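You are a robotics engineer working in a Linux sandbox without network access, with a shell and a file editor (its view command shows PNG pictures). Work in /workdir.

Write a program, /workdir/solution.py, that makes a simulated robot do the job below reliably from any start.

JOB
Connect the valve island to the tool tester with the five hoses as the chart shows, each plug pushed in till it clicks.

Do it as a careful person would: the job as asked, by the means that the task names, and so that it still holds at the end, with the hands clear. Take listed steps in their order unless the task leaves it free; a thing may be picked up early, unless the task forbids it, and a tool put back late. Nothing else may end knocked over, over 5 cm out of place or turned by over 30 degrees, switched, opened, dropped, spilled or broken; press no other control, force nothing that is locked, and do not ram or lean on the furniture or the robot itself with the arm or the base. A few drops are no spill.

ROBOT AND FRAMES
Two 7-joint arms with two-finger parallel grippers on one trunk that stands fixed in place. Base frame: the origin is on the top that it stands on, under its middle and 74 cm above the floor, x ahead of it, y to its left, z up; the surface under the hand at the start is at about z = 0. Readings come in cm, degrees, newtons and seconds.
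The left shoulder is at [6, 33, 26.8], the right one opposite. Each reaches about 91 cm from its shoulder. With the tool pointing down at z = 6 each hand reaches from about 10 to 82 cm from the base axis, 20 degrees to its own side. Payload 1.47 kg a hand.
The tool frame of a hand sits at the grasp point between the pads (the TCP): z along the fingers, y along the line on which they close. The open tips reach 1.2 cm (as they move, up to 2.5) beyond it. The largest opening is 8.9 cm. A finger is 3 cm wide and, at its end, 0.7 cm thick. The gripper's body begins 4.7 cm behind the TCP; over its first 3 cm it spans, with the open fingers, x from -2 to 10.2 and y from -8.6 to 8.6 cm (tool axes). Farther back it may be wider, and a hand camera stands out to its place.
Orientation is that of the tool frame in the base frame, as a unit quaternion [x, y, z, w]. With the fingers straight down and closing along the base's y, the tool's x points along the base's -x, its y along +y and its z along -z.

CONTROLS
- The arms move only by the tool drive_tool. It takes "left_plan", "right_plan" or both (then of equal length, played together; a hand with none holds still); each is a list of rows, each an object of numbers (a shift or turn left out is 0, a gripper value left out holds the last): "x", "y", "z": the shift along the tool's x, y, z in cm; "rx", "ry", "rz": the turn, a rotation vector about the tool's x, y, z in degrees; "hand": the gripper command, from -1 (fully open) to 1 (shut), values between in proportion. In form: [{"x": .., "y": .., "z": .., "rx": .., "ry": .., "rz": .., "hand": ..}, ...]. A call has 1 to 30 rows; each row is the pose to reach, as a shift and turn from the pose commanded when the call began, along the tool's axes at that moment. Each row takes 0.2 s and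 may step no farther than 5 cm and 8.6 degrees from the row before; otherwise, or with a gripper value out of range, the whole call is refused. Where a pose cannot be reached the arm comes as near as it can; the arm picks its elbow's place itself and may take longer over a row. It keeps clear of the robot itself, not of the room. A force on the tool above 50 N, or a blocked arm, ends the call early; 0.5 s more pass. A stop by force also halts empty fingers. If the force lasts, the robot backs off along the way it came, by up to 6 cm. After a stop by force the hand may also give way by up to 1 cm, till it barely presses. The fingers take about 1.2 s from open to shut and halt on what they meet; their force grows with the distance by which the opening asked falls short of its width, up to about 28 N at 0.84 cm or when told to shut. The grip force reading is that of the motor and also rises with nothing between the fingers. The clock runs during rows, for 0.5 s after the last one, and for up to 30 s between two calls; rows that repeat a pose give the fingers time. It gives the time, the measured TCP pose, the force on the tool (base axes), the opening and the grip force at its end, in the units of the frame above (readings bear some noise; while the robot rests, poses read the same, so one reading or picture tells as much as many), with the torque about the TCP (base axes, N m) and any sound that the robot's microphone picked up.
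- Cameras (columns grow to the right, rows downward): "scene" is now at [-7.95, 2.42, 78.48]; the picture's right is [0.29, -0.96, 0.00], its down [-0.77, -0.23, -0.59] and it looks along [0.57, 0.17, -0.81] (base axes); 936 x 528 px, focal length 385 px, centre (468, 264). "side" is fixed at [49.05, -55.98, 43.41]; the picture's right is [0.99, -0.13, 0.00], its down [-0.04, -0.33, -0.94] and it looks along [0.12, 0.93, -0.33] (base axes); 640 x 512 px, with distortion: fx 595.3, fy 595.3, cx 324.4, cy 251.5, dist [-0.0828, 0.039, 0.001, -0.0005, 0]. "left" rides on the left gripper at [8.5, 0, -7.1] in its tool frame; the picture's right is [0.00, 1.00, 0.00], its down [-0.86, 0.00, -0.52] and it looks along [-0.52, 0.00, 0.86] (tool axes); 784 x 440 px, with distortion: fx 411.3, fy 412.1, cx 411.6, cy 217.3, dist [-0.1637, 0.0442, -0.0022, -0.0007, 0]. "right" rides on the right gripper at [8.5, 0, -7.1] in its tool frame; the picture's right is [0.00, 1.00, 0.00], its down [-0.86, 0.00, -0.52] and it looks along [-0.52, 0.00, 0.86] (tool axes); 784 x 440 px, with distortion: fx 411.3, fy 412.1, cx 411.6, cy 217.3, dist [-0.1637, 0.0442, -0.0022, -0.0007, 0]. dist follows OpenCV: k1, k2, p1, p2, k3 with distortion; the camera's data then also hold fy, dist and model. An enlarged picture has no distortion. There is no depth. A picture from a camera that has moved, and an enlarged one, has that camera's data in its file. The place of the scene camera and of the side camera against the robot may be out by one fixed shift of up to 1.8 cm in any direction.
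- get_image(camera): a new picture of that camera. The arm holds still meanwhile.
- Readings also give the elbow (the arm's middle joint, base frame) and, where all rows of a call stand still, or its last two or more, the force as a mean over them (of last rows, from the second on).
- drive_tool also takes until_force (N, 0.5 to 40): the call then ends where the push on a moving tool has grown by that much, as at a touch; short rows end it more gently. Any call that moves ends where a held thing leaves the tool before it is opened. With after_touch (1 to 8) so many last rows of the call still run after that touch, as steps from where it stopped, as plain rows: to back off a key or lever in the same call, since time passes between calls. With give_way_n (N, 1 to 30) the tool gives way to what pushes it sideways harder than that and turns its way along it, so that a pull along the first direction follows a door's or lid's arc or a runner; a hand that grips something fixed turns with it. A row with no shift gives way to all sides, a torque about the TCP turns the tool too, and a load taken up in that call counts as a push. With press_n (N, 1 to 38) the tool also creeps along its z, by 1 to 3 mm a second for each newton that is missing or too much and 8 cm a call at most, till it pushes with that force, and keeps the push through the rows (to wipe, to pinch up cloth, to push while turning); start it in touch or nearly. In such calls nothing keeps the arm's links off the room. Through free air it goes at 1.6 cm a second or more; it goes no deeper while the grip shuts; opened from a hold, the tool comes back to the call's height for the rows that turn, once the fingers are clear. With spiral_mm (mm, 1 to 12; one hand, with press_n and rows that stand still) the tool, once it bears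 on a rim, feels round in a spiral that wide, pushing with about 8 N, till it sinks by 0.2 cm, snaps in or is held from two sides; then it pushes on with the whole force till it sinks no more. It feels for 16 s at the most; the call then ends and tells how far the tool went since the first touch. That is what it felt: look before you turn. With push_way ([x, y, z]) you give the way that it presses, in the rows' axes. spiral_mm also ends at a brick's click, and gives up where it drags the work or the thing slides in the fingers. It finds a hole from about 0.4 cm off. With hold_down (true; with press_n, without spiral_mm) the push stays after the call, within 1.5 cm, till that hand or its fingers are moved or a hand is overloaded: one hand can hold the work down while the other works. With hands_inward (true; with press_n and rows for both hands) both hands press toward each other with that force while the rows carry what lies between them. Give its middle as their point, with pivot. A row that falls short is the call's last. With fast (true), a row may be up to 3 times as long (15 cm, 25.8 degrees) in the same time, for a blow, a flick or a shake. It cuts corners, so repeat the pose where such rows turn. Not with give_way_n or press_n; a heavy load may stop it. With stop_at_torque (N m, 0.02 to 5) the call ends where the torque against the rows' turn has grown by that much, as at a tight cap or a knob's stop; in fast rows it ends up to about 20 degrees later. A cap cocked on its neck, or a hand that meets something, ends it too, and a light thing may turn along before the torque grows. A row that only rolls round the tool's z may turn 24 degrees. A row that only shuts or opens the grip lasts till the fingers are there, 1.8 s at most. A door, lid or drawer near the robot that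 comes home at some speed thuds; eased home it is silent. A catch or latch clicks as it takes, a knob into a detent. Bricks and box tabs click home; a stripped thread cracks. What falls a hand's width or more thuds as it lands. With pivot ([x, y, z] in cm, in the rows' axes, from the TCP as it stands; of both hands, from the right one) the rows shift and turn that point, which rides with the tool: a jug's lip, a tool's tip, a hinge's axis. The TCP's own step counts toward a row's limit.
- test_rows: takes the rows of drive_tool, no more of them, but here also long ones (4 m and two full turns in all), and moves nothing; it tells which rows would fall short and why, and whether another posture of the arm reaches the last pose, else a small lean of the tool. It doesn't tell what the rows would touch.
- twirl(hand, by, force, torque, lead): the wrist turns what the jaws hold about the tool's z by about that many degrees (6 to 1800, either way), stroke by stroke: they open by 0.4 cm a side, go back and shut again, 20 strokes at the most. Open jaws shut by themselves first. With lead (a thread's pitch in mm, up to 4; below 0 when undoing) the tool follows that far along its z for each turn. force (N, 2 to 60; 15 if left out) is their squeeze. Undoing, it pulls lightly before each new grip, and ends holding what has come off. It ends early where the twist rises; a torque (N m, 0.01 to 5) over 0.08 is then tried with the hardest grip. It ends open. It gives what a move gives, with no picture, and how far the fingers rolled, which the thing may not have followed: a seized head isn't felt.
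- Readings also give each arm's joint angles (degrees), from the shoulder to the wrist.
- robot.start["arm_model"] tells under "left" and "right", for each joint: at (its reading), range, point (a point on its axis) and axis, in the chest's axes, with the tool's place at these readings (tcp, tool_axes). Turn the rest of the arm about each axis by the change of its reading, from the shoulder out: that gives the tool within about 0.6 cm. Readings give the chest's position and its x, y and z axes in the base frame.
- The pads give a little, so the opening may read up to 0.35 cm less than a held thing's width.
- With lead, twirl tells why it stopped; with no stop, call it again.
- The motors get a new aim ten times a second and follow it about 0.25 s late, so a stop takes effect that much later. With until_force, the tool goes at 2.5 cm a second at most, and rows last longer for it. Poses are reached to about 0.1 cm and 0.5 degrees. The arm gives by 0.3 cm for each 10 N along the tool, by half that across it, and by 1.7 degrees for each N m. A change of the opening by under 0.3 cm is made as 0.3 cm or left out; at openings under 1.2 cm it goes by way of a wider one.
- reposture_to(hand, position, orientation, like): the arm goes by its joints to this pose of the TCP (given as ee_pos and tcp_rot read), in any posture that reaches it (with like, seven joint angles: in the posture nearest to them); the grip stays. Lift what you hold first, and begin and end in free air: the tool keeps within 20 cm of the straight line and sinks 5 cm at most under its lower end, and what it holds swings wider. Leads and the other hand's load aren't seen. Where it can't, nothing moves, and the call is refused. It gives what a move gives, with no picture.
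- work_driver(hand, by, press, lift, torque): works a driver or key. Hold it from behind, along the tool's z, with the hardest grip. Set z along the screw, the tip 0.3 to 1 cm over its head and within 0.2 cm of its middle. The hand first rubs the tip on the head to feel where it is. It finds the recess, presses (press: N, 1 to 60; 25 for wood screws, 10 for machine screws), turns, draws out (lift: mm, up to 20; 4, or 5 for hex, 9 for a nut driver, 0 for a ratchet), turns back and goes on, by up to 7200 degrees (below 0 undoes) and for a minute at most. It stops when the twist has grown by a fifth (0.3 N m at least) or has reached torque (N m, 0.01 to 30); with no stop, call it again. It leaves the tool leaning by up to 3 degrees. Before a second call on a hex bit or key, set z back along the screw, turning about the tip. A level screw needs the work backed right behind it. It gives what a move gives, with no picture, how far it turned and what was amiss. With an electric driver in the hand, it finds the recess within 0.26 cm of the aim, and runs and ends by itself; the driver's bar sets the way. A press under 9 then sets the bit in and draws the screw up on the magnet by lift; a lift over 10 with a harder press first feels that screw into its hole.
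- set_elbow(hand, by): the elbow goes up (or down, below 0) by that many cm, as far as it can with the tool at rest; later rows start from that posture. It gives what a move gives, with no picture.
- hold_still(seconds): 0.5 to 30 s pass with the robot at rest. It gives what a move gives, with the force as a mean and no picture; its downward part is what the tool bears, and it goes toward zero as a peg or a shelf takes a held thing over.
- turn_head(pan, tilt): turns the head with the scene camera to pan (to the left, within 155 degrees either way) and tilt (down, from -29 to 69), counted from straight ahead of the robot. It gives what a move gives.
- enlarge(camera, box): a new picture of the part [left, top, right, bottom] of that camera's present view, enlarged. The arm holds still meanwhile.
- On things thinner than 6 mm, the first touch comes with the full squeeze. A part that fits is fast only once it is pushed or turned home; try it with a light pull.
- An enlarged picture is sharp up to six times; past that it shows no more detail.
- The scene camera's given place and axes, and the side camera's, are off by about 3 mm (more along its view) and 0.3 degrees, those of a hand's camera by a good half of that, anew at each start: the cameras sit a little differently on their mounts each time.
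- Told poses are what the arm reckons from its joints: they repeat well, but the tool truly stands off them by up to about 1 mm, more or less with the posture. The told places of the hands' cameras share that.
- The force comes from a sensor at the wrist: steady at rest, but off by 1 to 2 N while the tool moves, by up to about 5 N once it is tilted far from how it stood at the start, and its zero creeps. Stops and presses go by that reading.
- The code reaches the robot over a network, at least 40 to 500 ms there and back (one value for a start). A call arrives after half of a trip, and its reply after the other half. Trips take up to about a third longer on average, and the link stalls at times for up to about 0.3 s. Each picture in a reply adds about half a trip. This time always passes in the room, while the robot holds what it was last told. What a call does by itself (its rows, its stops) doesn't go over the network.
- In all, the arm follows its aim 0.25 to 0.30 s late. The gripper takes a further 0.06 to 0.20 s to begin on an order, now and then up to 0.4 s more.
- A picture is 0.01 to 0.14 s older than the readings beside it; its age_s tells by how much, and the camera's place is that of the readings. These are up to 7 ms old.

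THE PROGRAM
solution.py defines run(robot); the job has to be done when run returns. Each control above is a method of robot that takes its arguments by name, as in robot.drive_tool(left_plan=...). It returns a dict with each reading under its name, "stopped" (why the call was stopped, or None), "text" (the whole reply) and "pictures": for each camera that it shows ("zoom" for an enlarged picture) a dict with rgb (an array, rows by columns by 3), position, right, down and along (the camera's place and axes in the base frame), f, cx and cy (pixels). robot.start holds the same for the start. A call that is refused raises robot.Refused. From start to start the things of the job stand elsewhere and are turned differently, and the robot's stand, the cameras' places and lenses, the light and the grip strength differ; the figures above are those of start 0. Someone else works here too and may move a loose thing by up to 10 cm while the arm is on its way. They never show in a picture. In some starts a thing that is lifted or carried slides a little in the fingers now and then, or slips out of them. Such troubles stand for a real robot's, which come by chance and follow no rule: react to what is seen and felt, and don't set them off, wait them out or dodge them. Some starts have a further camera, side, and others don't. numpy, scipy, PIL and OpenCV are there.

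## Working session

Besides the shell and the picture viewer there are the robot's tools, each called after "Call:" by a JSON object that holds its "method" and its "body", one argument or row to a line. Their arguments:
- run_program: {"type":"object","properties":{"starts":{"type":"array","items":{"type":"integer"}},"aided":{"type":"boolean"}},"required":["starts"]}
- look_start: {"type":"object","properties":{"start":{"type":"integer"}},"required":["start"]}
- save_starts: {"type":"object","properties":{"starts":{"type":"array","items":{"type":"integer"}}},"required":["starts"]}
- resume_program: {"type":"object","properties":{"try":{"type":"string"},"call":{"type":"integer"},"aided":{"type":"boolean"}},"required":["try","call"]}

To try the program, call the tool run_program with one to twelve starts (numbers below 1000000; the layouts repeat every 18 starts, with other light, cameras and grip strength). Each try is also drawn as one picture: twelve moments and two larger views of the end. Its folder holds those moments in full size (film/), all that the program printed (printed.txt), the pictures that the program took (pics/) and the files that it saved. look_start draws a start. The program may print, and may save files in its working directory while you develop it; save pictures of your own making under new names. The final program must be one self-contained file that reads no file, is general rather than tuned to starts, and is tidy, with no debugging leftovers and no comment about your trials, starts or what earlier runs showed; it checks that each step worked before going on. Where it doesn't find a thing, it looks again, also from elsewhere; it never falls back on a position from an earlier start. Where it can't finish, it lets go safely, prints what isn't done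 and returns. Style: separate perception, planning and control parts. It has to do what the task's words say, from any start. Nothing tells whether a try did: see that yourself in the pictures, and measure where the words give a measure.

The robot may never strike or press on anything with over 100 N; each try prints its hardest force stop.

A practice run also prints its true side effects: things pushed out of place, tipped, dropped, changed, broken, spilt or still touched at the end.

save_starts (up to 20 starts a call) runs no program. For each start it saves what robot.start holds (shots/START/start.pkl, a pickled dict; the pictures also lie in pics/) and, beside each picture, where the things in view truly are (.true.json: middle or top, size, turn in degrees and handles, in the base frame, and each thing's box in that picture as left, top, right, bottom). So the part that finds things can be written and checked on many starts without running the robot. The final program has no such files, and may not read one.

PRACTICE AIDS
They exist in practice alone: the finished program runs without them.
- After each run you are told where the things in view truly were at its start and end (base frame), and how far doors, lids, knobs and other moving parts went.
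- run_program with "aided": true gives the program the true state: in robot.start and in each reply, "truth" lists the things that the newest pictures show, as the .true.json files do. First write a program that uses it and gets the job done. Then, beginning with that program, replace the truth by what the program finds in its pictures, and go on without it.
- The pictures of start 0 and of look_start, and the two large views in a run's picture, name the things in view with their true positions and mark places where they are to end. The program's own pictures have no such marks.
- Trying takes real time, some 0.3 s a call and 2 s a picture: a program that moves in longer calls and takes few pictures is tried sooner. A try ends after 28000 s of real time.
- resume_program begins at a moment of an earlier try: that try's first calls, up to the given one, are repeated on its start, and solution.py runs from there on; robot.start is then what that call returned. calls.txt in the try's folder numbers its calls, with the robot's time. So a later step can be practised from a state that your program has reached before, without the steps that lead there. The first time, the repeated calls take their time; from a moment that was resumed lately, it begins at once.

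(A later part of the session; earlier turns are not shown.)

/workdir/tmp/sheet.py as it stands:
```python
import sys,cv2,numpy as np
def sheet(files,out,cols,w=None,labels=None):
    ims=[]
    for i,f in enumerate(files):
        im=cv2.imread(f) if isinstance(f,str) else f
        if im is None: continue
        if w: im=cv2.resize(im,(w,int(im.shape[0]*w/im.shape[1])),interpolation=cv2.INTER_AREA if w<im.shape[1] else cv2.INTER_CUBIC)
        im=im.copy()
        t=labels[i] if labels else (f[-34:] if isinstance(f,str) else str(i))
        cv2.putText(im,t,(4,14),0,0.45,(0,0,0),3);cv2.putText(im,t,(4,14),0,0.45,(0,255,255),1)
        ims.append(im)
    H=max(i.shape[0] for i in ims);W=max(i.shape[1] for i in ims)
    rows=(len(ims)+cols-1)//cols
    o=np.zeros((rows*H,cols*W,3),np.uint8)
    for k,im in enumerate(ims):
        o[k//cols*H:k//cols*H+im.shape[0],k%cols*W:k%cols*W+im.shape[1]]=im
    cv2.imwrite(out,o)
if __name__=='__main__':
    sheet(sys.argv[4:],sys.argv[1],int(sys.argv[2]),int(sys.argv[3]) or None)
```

```bash
cd /workdir; ls; ls runs; cat tmp/kin.py; cat tmp/base.py; cat tmp/e5.py; cat tmp/ut.py
```

```text
pics
runs
shots
solution.py
start0
tmp
002_start0
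003_start0
004_start0
005_start0
006_start10
006_start13
006_start16
006_start2
006_start21
006_start23
006_start4
006_start8
import numpy as np
from scipy.spatial.transform import Rotation as Rot
class Kin:
    def __init__(s,model,chest):
        s.at=np.array(model['at']);s.lim=np.array(model['range']);s.p=np.array(model['point'])+chest
        s.a=np.array(model['axis']);s.a/=np.linalg.norm(s.a,axis=1)[:,None]
        s.tcp=np.array(model['tcp'])+chest;s.R=Rot.from_matrix(np.array(model['tool_axes']).T).as_matrix()
    def chain(s,q):
        Rs=Rot.from_rotvec(s.a*np.radians(q-s.at)[:,None]).as_matrix()
        R=np.eye(3);t=np.zeros(3);P=[];A=[]
        for i in range(7):
            P.append(R@s.p[i]+t);A.append(R@s.a[i])
            t=R@(s.p[i]-Rs[i]@s.p[i])+t;R=R@Rs[i]
        return np.array(P),np.array(A),R@s.tcp+t,R@s.R
    def swivel(s,q):
        P,_,_,_=s.chain(q);w=P[5]-P[1];w/=np.linalg.norm(w);e=P[3]-P[1];e-=w*(e@w)
        up=np.array([0,0,1.])-w*w[2];up/=np.linalg.norm(up);r=np.cross(w,up)
        return np.degrees(np.arctan2(e@r,e@up))
    def ik(s,pos,R,sw,q):
        q=np.array(q,float)
        for it in range(80):
            P,A,p,Rc=s.chain(q);w=s.swivel(q)
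            e=np.r_[pos-p,30*Rot.from_matrix(R@Rc.T).as_rotvec(),20*np.radians(sw-w)]
            if np.abs(e).max()<.01: return q,True
            J=np.zeros((7,7));J[:3]=np.cross(A,p-P).T;J[3:6]=30*A.T
            for i in range(4):
                d=q.copy();d[i]+=.01;J[6,i]=20*(s.swivel(d)-w)/.01
            dq=np.degrees(np.linalg.solve(J.T@J+1*np.eye(7),J.T@e));q+=dq*min(1,15/np.abs(dq).max())
        return q,False
def tool(yaw,pitch=0,roll=0):
    """yaw: heading of tool x; pitch: lean toward +x; roll about heading"""
    R0=np.array([[1,0,0],[0,-1,0],[0,0,-1.]])
    return (Rot.from_euler('z',yaw,degrees=True)*Rot.from_euler('x',roll,degrees=True)*Rot.from_euler('y',pitch,degrees=True)).as_matrix()@R0
def un(u,n,z): return np.array([(u+n)/2**.5,(u-n)/2**.5,z])
import time
np.set_printoptions(precision=2,suppress=True,linewidth=200)
U=un(1,0,0);N=un(0,1,0);Z=np.array([0,0,1.]);B=np.array([U,N,Z])
def hand(w): return 1-2*w/8.9
class Arm:
    def __init__(s,robot,hand):
        s.robot=robot;s.hand=hand;s.r=robot.start
        s.k=Kin(robot.start['arm_model'][hand],np.array([0,0,26.8])) if 'arm_model' in robot.start else None
        s.cp=s.pos;s.cR=s.R
    @property
    def pos(s): return np.array(s.r[s.hand+'_ee_pos'])
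    @property
    def R(s): return Rot.from_quat(s.r[s.hand+'_tcp_rot']).as_matrix()
    @property
    def q(s): return np.array(s.r[s.hand+'_joint angles'])
    @property
    def F(s): return np.array(s.r.get(s.hand+'_mean force',s.r[s.hand+'_wrist_force']))
    def log(s,t=''):
        r=s.r;h=s.hand
        std=('time','chest','head','left_','right_','left joints','right joints')
        print(t,h[0],r['time'],'p',B@s.pos,'e',B@(s.pos-s.cp),'sw %.0f'%(s.k.swivel(s.q) if s.k else 0),'F',B@s.F,'T',B@r[h+'_torque'],'w',r[h+'_width'],r[h+'_finger_force'],[l for l in r['text'].split('\n') if not l.startswith(std)],flush=True)
    def move(s,pos,R=None,grip=None,step=3,turn=7,hold=0,**kw):
        R=s.cR if R is None else R
        while True:
            d=s.cR.T@(np.array(pos)-s.cp);w=Rot.from_matrix(s.cR.T@R).as_rotvec(degrees=True)
            n=int(max(1,np.ceil(np.linalg.norm(d)/step),np.ceil(np.linalg.norm(w)/turn)))
            m=min(n+hold,30)
            rows=[dict(zip(('x','y','z','rx','ry','rz'),map(float,np.r_[d,w]*min(i,n)/n))) for i in range(1,m+1)]
            if grip is not None:
                for r in rows:r['hand']=grip
            s.r=s.robot.drive_tool(**{s.hand+'_plan':rows},**kw)
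            f=min(m,n)/n;s.cp=s.cp+s.cR@d*f;s.cR=s.cR@Rot.from_rotvec(w*f,degrees=True).as_matrix()
            s.log('move')
            if s.r['stopped'] or 'press_n' in kw or 'give_way_n' in kw: s.cp=s.pos
            if n<=30 or s.r['stopped']:return s.r
    def grip(s,g):
        s.r=s.robot.drive_tool(**{s.hand+'_plan':[{'hand':g}]});s.log('grip')
    def repost(s,pos,R,sw,seed):
        q,ok=s.k.ik(np.array(pos,float),R,sw,seed);print('ik',ok,q)
        s.r=s.robot.reposture_to(hand=s.hand,position=[float(v) for v in pos],orientation=[float(v) for v in Rot.from_matrix(R).as_quat()],like=[float(v) for v in q]);s.cp=np.array(pos,float);s.cR=R;s.log('repost')
def cam_pose(cam,yaw,tilt):
    """tool pose that puts the camera at cam, looking tilt degrees off the vertical"""
    R=tool(yaw,tilt-31.1);return cam-R@np.array([8.5,0,-7.1]),R
def elbow(L,sw):
    q,ok=L.k.ik(L.cp,L.cR,sw,L.q);dz=L.k.chain(q)[0][3][2]-L.k.chain(L.q)[0][3][2]
    L.r=L.robot.set_elbow(hand='left',by=float(dz));L.log('elbow %.1f'%dz)
def run(robot):
    L=Arm(robot,'left');R=Arm(robot,'right')
    q=R.q;q[0]-=65;_,_,p,Rr=R.k.chain(q);p[2]=max(p[2],40)
    R.r=robot.reposture_to(hand='right',position=[float(v) for v in p],orientation=[float(v) for v in Rot.from_matrix(Rr).as_quat()],like=[float(v) for v in q]);R.log('park')
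    L.move([*L.pos[:2],46])
    L.repost(un(50,20,44),tool(-45,0),40,[80,40,-80,110,30,80,-50])
    robot.get_image(camera='left')
    L.move(*cam_pose(un(58,32,28),-45,80));robot.get_image(camera='left');robot.enlarge(camera='left',box=[170,20,650,290])
    L.move(*cam_pose(un(58,28,44),-45,20));robot.get_image(camera='left')
    L.move(*cam_pose(un(50,27,19),-45,62));robot.get_image(camera='left');robot.enlarge(camera='left',box=[210,60,610,285])
    L.move(*cam_pose(un(50,20,19),-45,45));robot.get_image(camera='left')
    L.move(*cam_pose(un(62,24,19),-45,45));elbow(L,60)
    L.move(*cam_pose(un(73,27,19),-45,62));robot.get_image(camera='left');robot.enlarge(camera='left',box=[210,60,610,285])
    L.move(*cam_pose(un(73,20,19),-45,45));robot.get_image(camera='left')
    L.move(un(74,13,9),tool(-45,8));elbow(L,62)
    L.move(un(80,11.5,7),tool(-45,8),grip=.6,step=1);robot.get_image(camera='left');robot.get_image(camera='scene')
    if 'side' in robot.start['pictures']: robot.get_image(camera='side')
import json,pickle,cv2,numpy as np
def load(path):
    c=json.load(open(path+'.json')); c={k:(np.array(v) if isinstance(v,list) else v) for k,v in c.items()}
    c['rgb']=cv2.imread(path+'.png')[:,:,::-1].copy(); return c
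def KD(c):
    K=np.array([[c['f'],0,c['cx']],[0,c.get('fy',c['f']),c['cy']],[0,0,1.]]); return K,np.array(c.get('dist',np.zeros(5)),float)
def Rm(c): return np.array([c['right'],c['down'],c['along']],float)
def proj(c,P):
    P=np.atleast_2d(np.array(P,float)); K,D=KD(c); q=(P-c['position'])@Rm(c).T
    return cv2.projectPoints(q,np.zeros(3),np.zeros(3),K,D)[0][:,0]
def ray(c,p):
    K,D=KD(c); q=cv2.undistortPointsIter(np.array(p,float).reshape(-1,1,2),K,D,None,None,(3,50,1e-9))[:,0]
    d=np.c_[q,np.ones(len(q))]@Rm(c); return d/np.linalg.norm(d,axis=1)[:,None]
def onz(c,p,z):
    d=ray(c,p); return c['position']+d*((z-c['position'][2])/d[:,2])[:,None]
def tri(obs):
    A=np.zeros((3,3));b=np.zeros(3)
    for c,p in obs:
        d=ray(c,p)[0];M=np.eye(3)-np.outer(d,d);A+=M;b+=M@c['position']
    return np.linalg.solve(A,b)
def rect(c,o,ax,ay,w,h,s):
    X,Y=np.meshgrid((np.arange(int(w*s))+.5)/s,(np.arange(int(h*s))+.5)/s)
    P=np.array(o)+X[...,None]*np.array(ax)+Y[...,None]*np.array(ay)
    m=proj(c,P.reshape(-1,3)).reshape(*X.shape,2).astype(np.float32)
    return cv2.remap(c['rgb'],m[...,0],m[...,1],cv2.INTER_CUBIC)
```

View /workdir/start0/pics/000_scene.png

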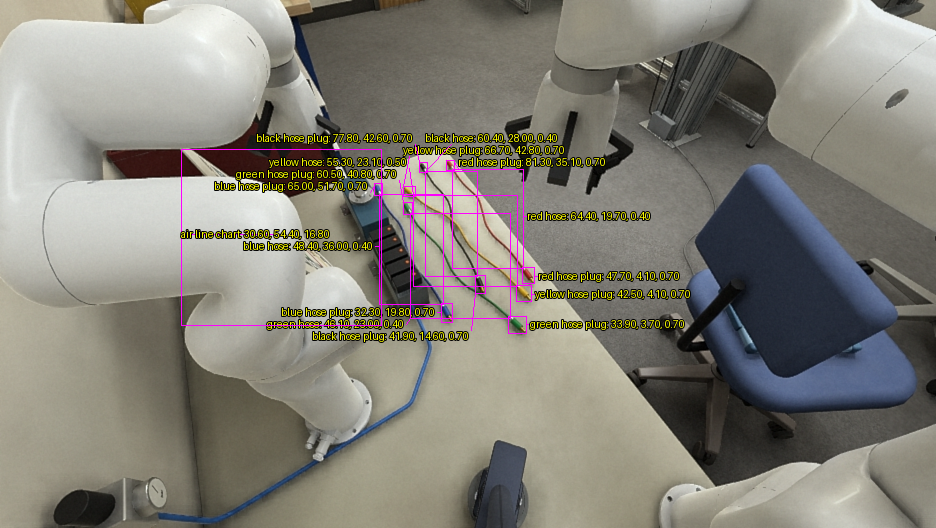

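```bash
cd /workdir; ls runs/006_start8/pics; python3 tmp/sheet.py tmp/ov.jpg 2 784 runs/006_start{8,4,2,13,10,16,21,23}/pics/011_left.png; cat runs/006_start8/pics/011_left.json
```

```text
000_left.json
000_left.png
000_right.json
000_right.png
000_scene.json
000_scene.png
000_side.json
000_side.png
005_left.json
005_left.png
007_left.json
007_left.png
008_zoom.json
008_zoom.png
011_left.json
011_left.png
013_left.json
013_left.png
014_zoom.json
014_zoom.png
016_left.json
016_left.png
021_left.json
021_left.png
022_zoom.json
022_zoom.png
024_left.json
024_left.png
029_left.json
029_left.png
030_scene.json
030_scene.png
031_side.json
031_side.png
{"position": [60.84, 21.3, 43.96], "right": [-0.7053, -0.7089, 0.0039], "down": [-0.6651, 0.6635, 0.3427], "along": [-0.2455, 0.2391, -0.9395], "f": 411.3, "cx": 411.6, "cy": 217.3, "fy": 412.1, "dist": [-0.1637, 0.0442, -0.0022, -0.0007, 0], "model": "radial", "age_s": 0.105}
```

View /workdir/tmp/ov.jpg

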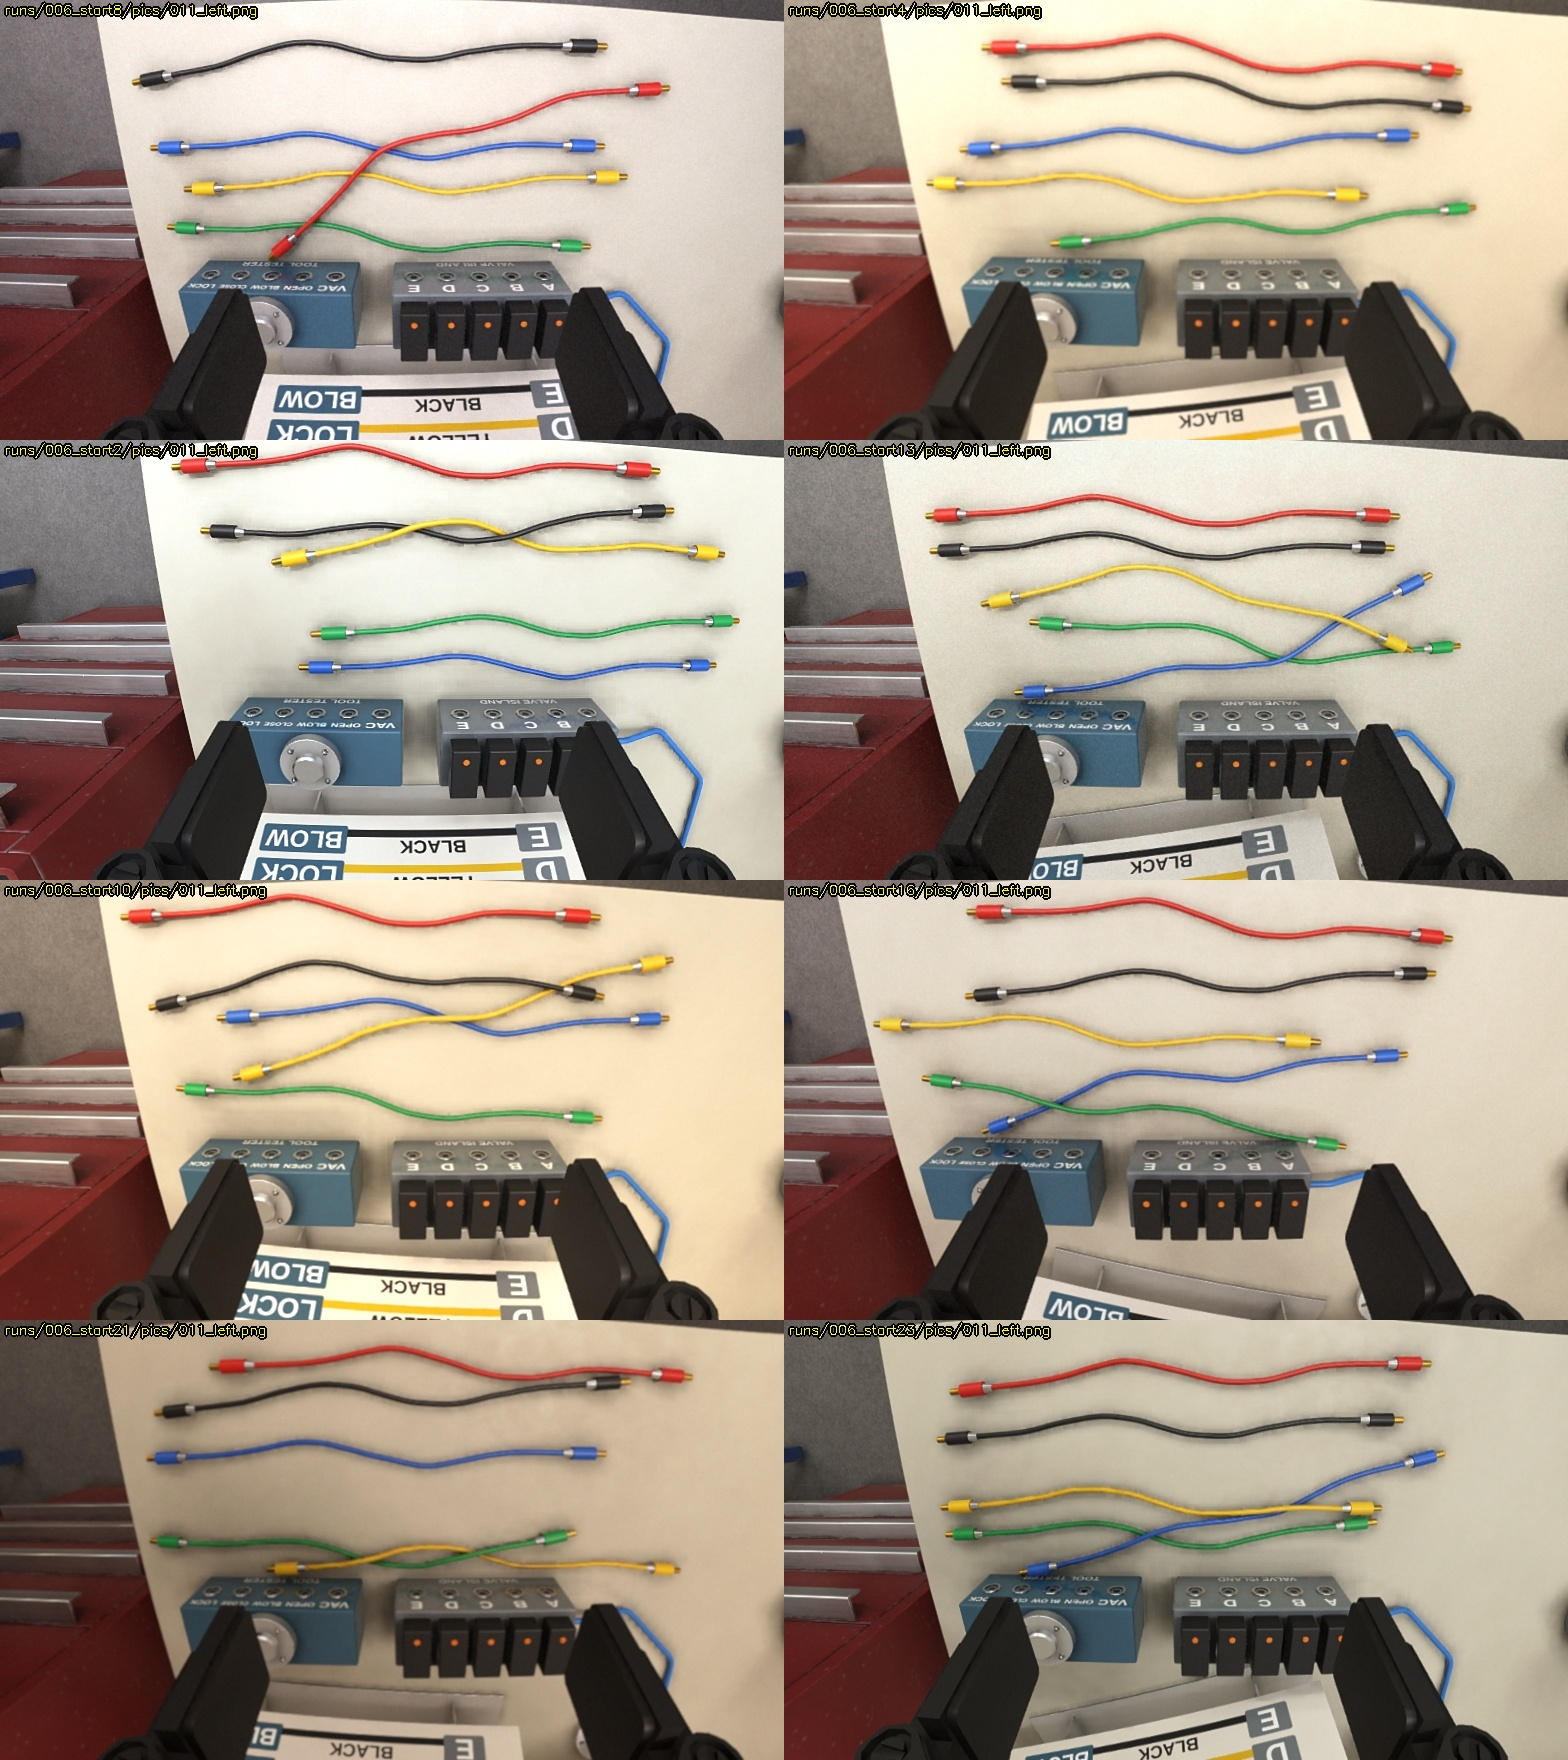

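```bash
cd /workdir; ls runs/003_start0/pics runs/004_start0/pics runs/005_start0/pics | grep png | tr '\n' ' '; python3 tmp/sheet.py tmp/ov.jpg 2 800 runs/006_start8/pics/031_side.png runs/006_start8/pics/000_side.png runs/006_start8/pics/030_scene.png runs/006_start8/pics/029_left.png; grep -v '^ik' runs/006_start8/printed.txt | cut -c1-150 | head -30
```

```text
000_left.png 000_right.png 000_scene.png 000_side.png 012_left.png 017_left.png 019_left.png 023_left.png 024_side.png 025_right.png 028_left.png 041_left.png 044_left.png 047_left.png 048_side.png 049_right.png 051_left.png 052_scene.png 029_left.png 064_left.png 076_left.png 030_left.png 094_left.png park r 2.2 p [ 6.66 64.46 39.94] e [-18.57  44.73   1.26] sw -0 F [ 0.21  0.21 -0.2 ] T [ 0.01 -0.03 -0.01] w 8.88 0.1 []
move l 3.5 p [53.06 -3.96 46.02] e [-0.02 -0.02  0.02] sw 12 F [ 0.28 -0.42 -0.2 ] T [-0.06 -0.03  0.01] w 8.88 0.1 []
repost l 8.4 p [50.01 20.01 44.02] e [0.01 0.01 0.02] sw 38 F [ 0.14 -0.14 -0.1 ] T [-0.01 -0.01  0.02] w 8.88 0.1 []
move l 10.8 p [58.03 21.09 29.79] e [0.03 0.02 0.05] sw -106 F [1.34 2.19 0.6 ] T [ 0.17 -0.16  0.19] w 8.88 0.0 []
move l 13.8 p [58.07 21.   35.37] e [ 0.07 -0.02 -0.03] sw 14 F [ 0.   -1.13 -0.5 ] T [-0.16  0.02  0.  ] w 8.88 0.0 []
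move l 16.2 p [49.95 16.04 17.25] e [-0.05 -0.02 -0.02] sw 34 F [0.85 1.56 0.3 ] T [ 0.18 -0.12  0.09] w 8.88 0.0 []
move l 18.1 p [50.01 10.01 14.16] e [ 0.01 -0.03  0.01] sw 19 F [0.28 0.42 0.7 ] T [ 0.04 -0.06  0.01] w 8.88 0.1 []
move l 20.1 p [61.98 14.06 14.12] e [-0.02  0.02 -0.03] sw 27 F [0.14 0.57 0.4 ] T [ 0.08 -0.02  0.01] w 8.88 0.0 []
elbow -8.8 l 21.5 p [62.   14.01 14.15] e [-0.   -0.03  0.  ] sw 59 F [ 0.35  0.35 -0.1 ] T [ 0.07 -0.07  0.03] w 8.88 0.1 []
move l 23.0 p [72.95 16.06 17.24] e [-0.05 -0.   -0.03] sw 66 F [1.2  1.34 0.5 ] T [ 0.15 -0.15  0.11] w 8.88 0.1 []
move l 24.8 p [72.99 10.05 14.14] e [-0.01  0.   -0.01] sw 58 F [-0.14  0.28  0.3 ] T [0.04 0.02 0.01] w 8.88 0.0 []
move l 26.4 p [73.99 13.01  8.97] e [-0.01  0.01 -0.03] sw 55 F [-0.07  0.21  0.3 ] T [0.04 0.03 0.01] w 8.88 0.1 []
elbow -1.9 l 27.5 p [73.99 13.    9.01] e [-0.01 -0.    0.01] sw 63 F [-0.14  0.42  0.4 ] T [0.06 0.04 0.01] w 8.88 0.1 []
move l 29.6 p [79.99 11.53  7.01] e [-0.01  0.03  0.01] sw 64 F [0.49 0.35 0.3 ] T [ 0.04 -0.07  0.01] w 1.8 0.0 []
```

View /workdir/tmp/ov.jpg

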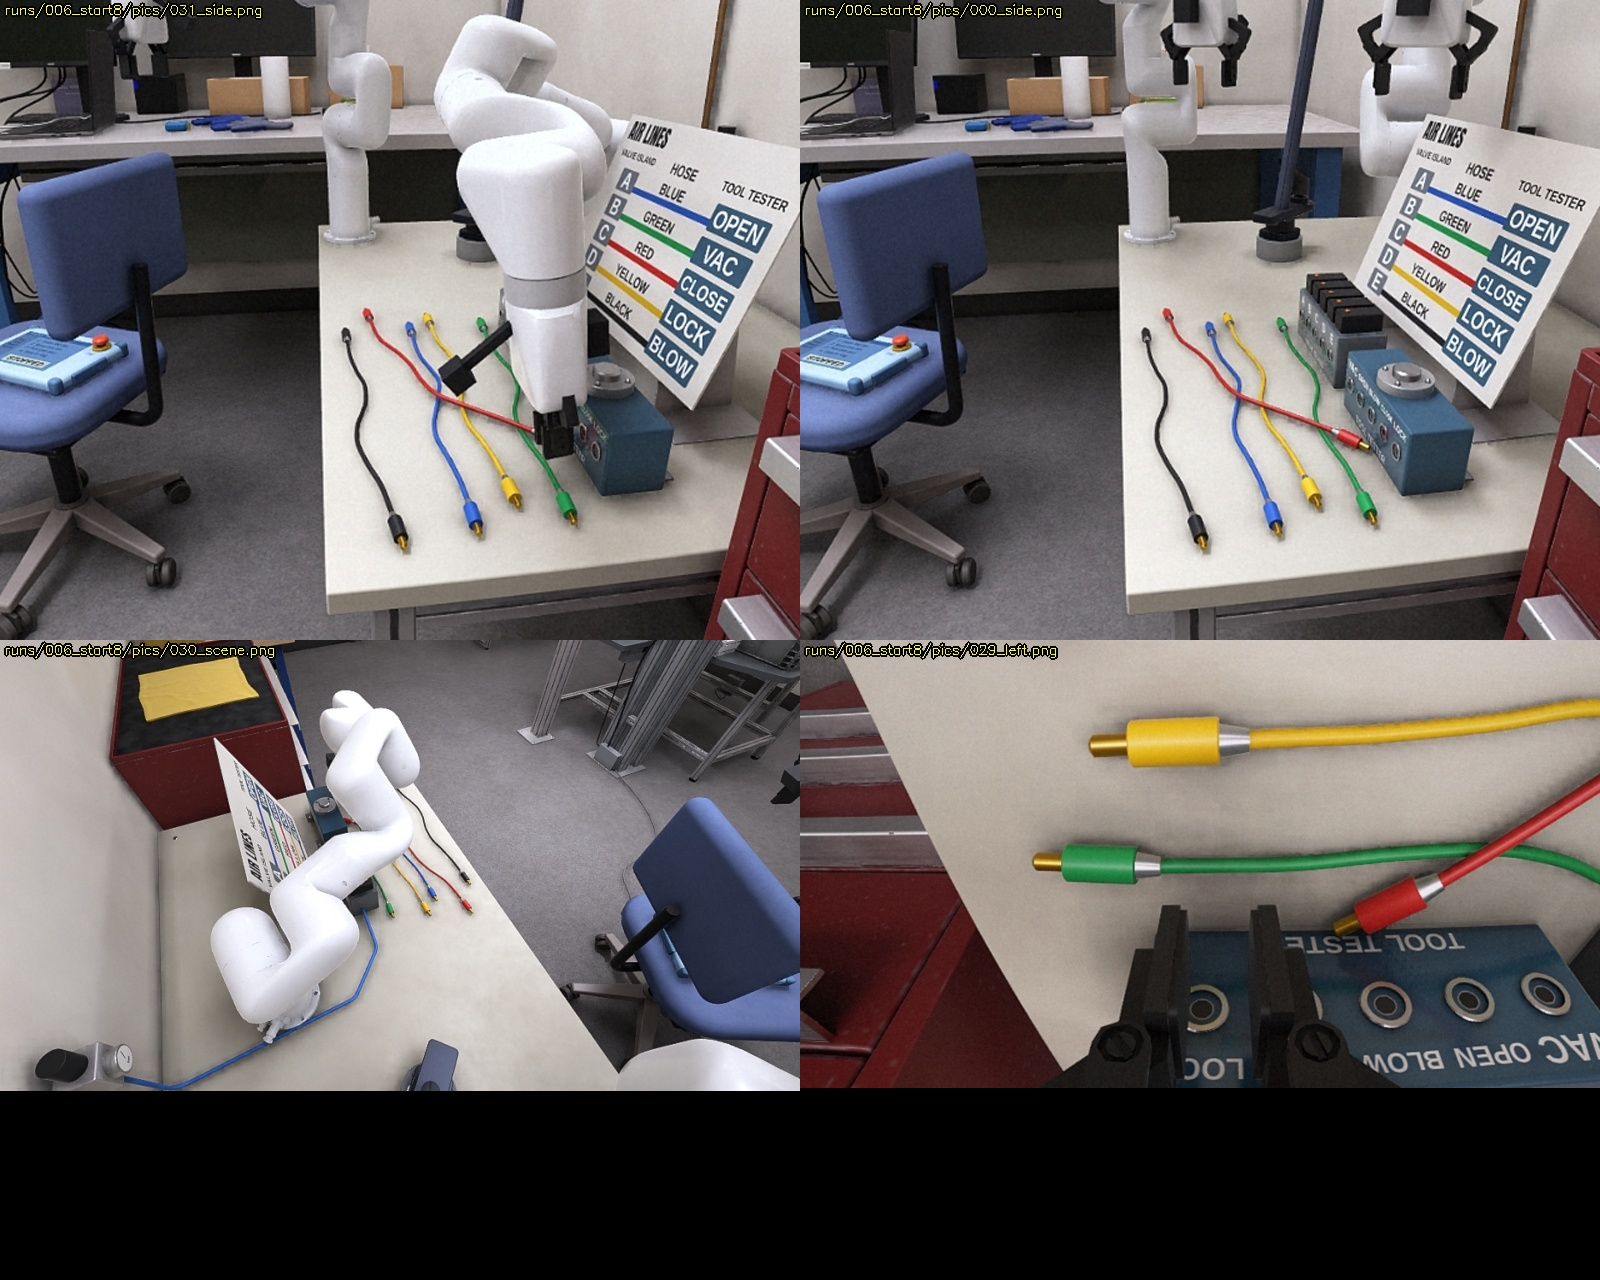

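```bash
cd /workdir; python3 tmp/sheet.py tmp/ov.jpg 3 620 runs/006_start{8,13,21}/pics/005_left.png runs/006_start{8,13,21}/pics/007_left.png runs/006_start{8,13,21}/pics/014_zoom.png runs/006_start{8,13,21}/pics/022_zoom.png runs/006_start{8,13,21}/pics/024_left.png
```

```text
[ WARN:0@0.214] global loadsave.cpp:275 findDecoder imread_('runs/006_start21/pics/022_zoom.png'): can't open/read file: check file path/integrity
[ WARN:0@0.244] global loadsave.cpp:275 findDecoder imread_('runs/006_start21/pics/024_left.png'): can't open/read file: check file path/integrity
```

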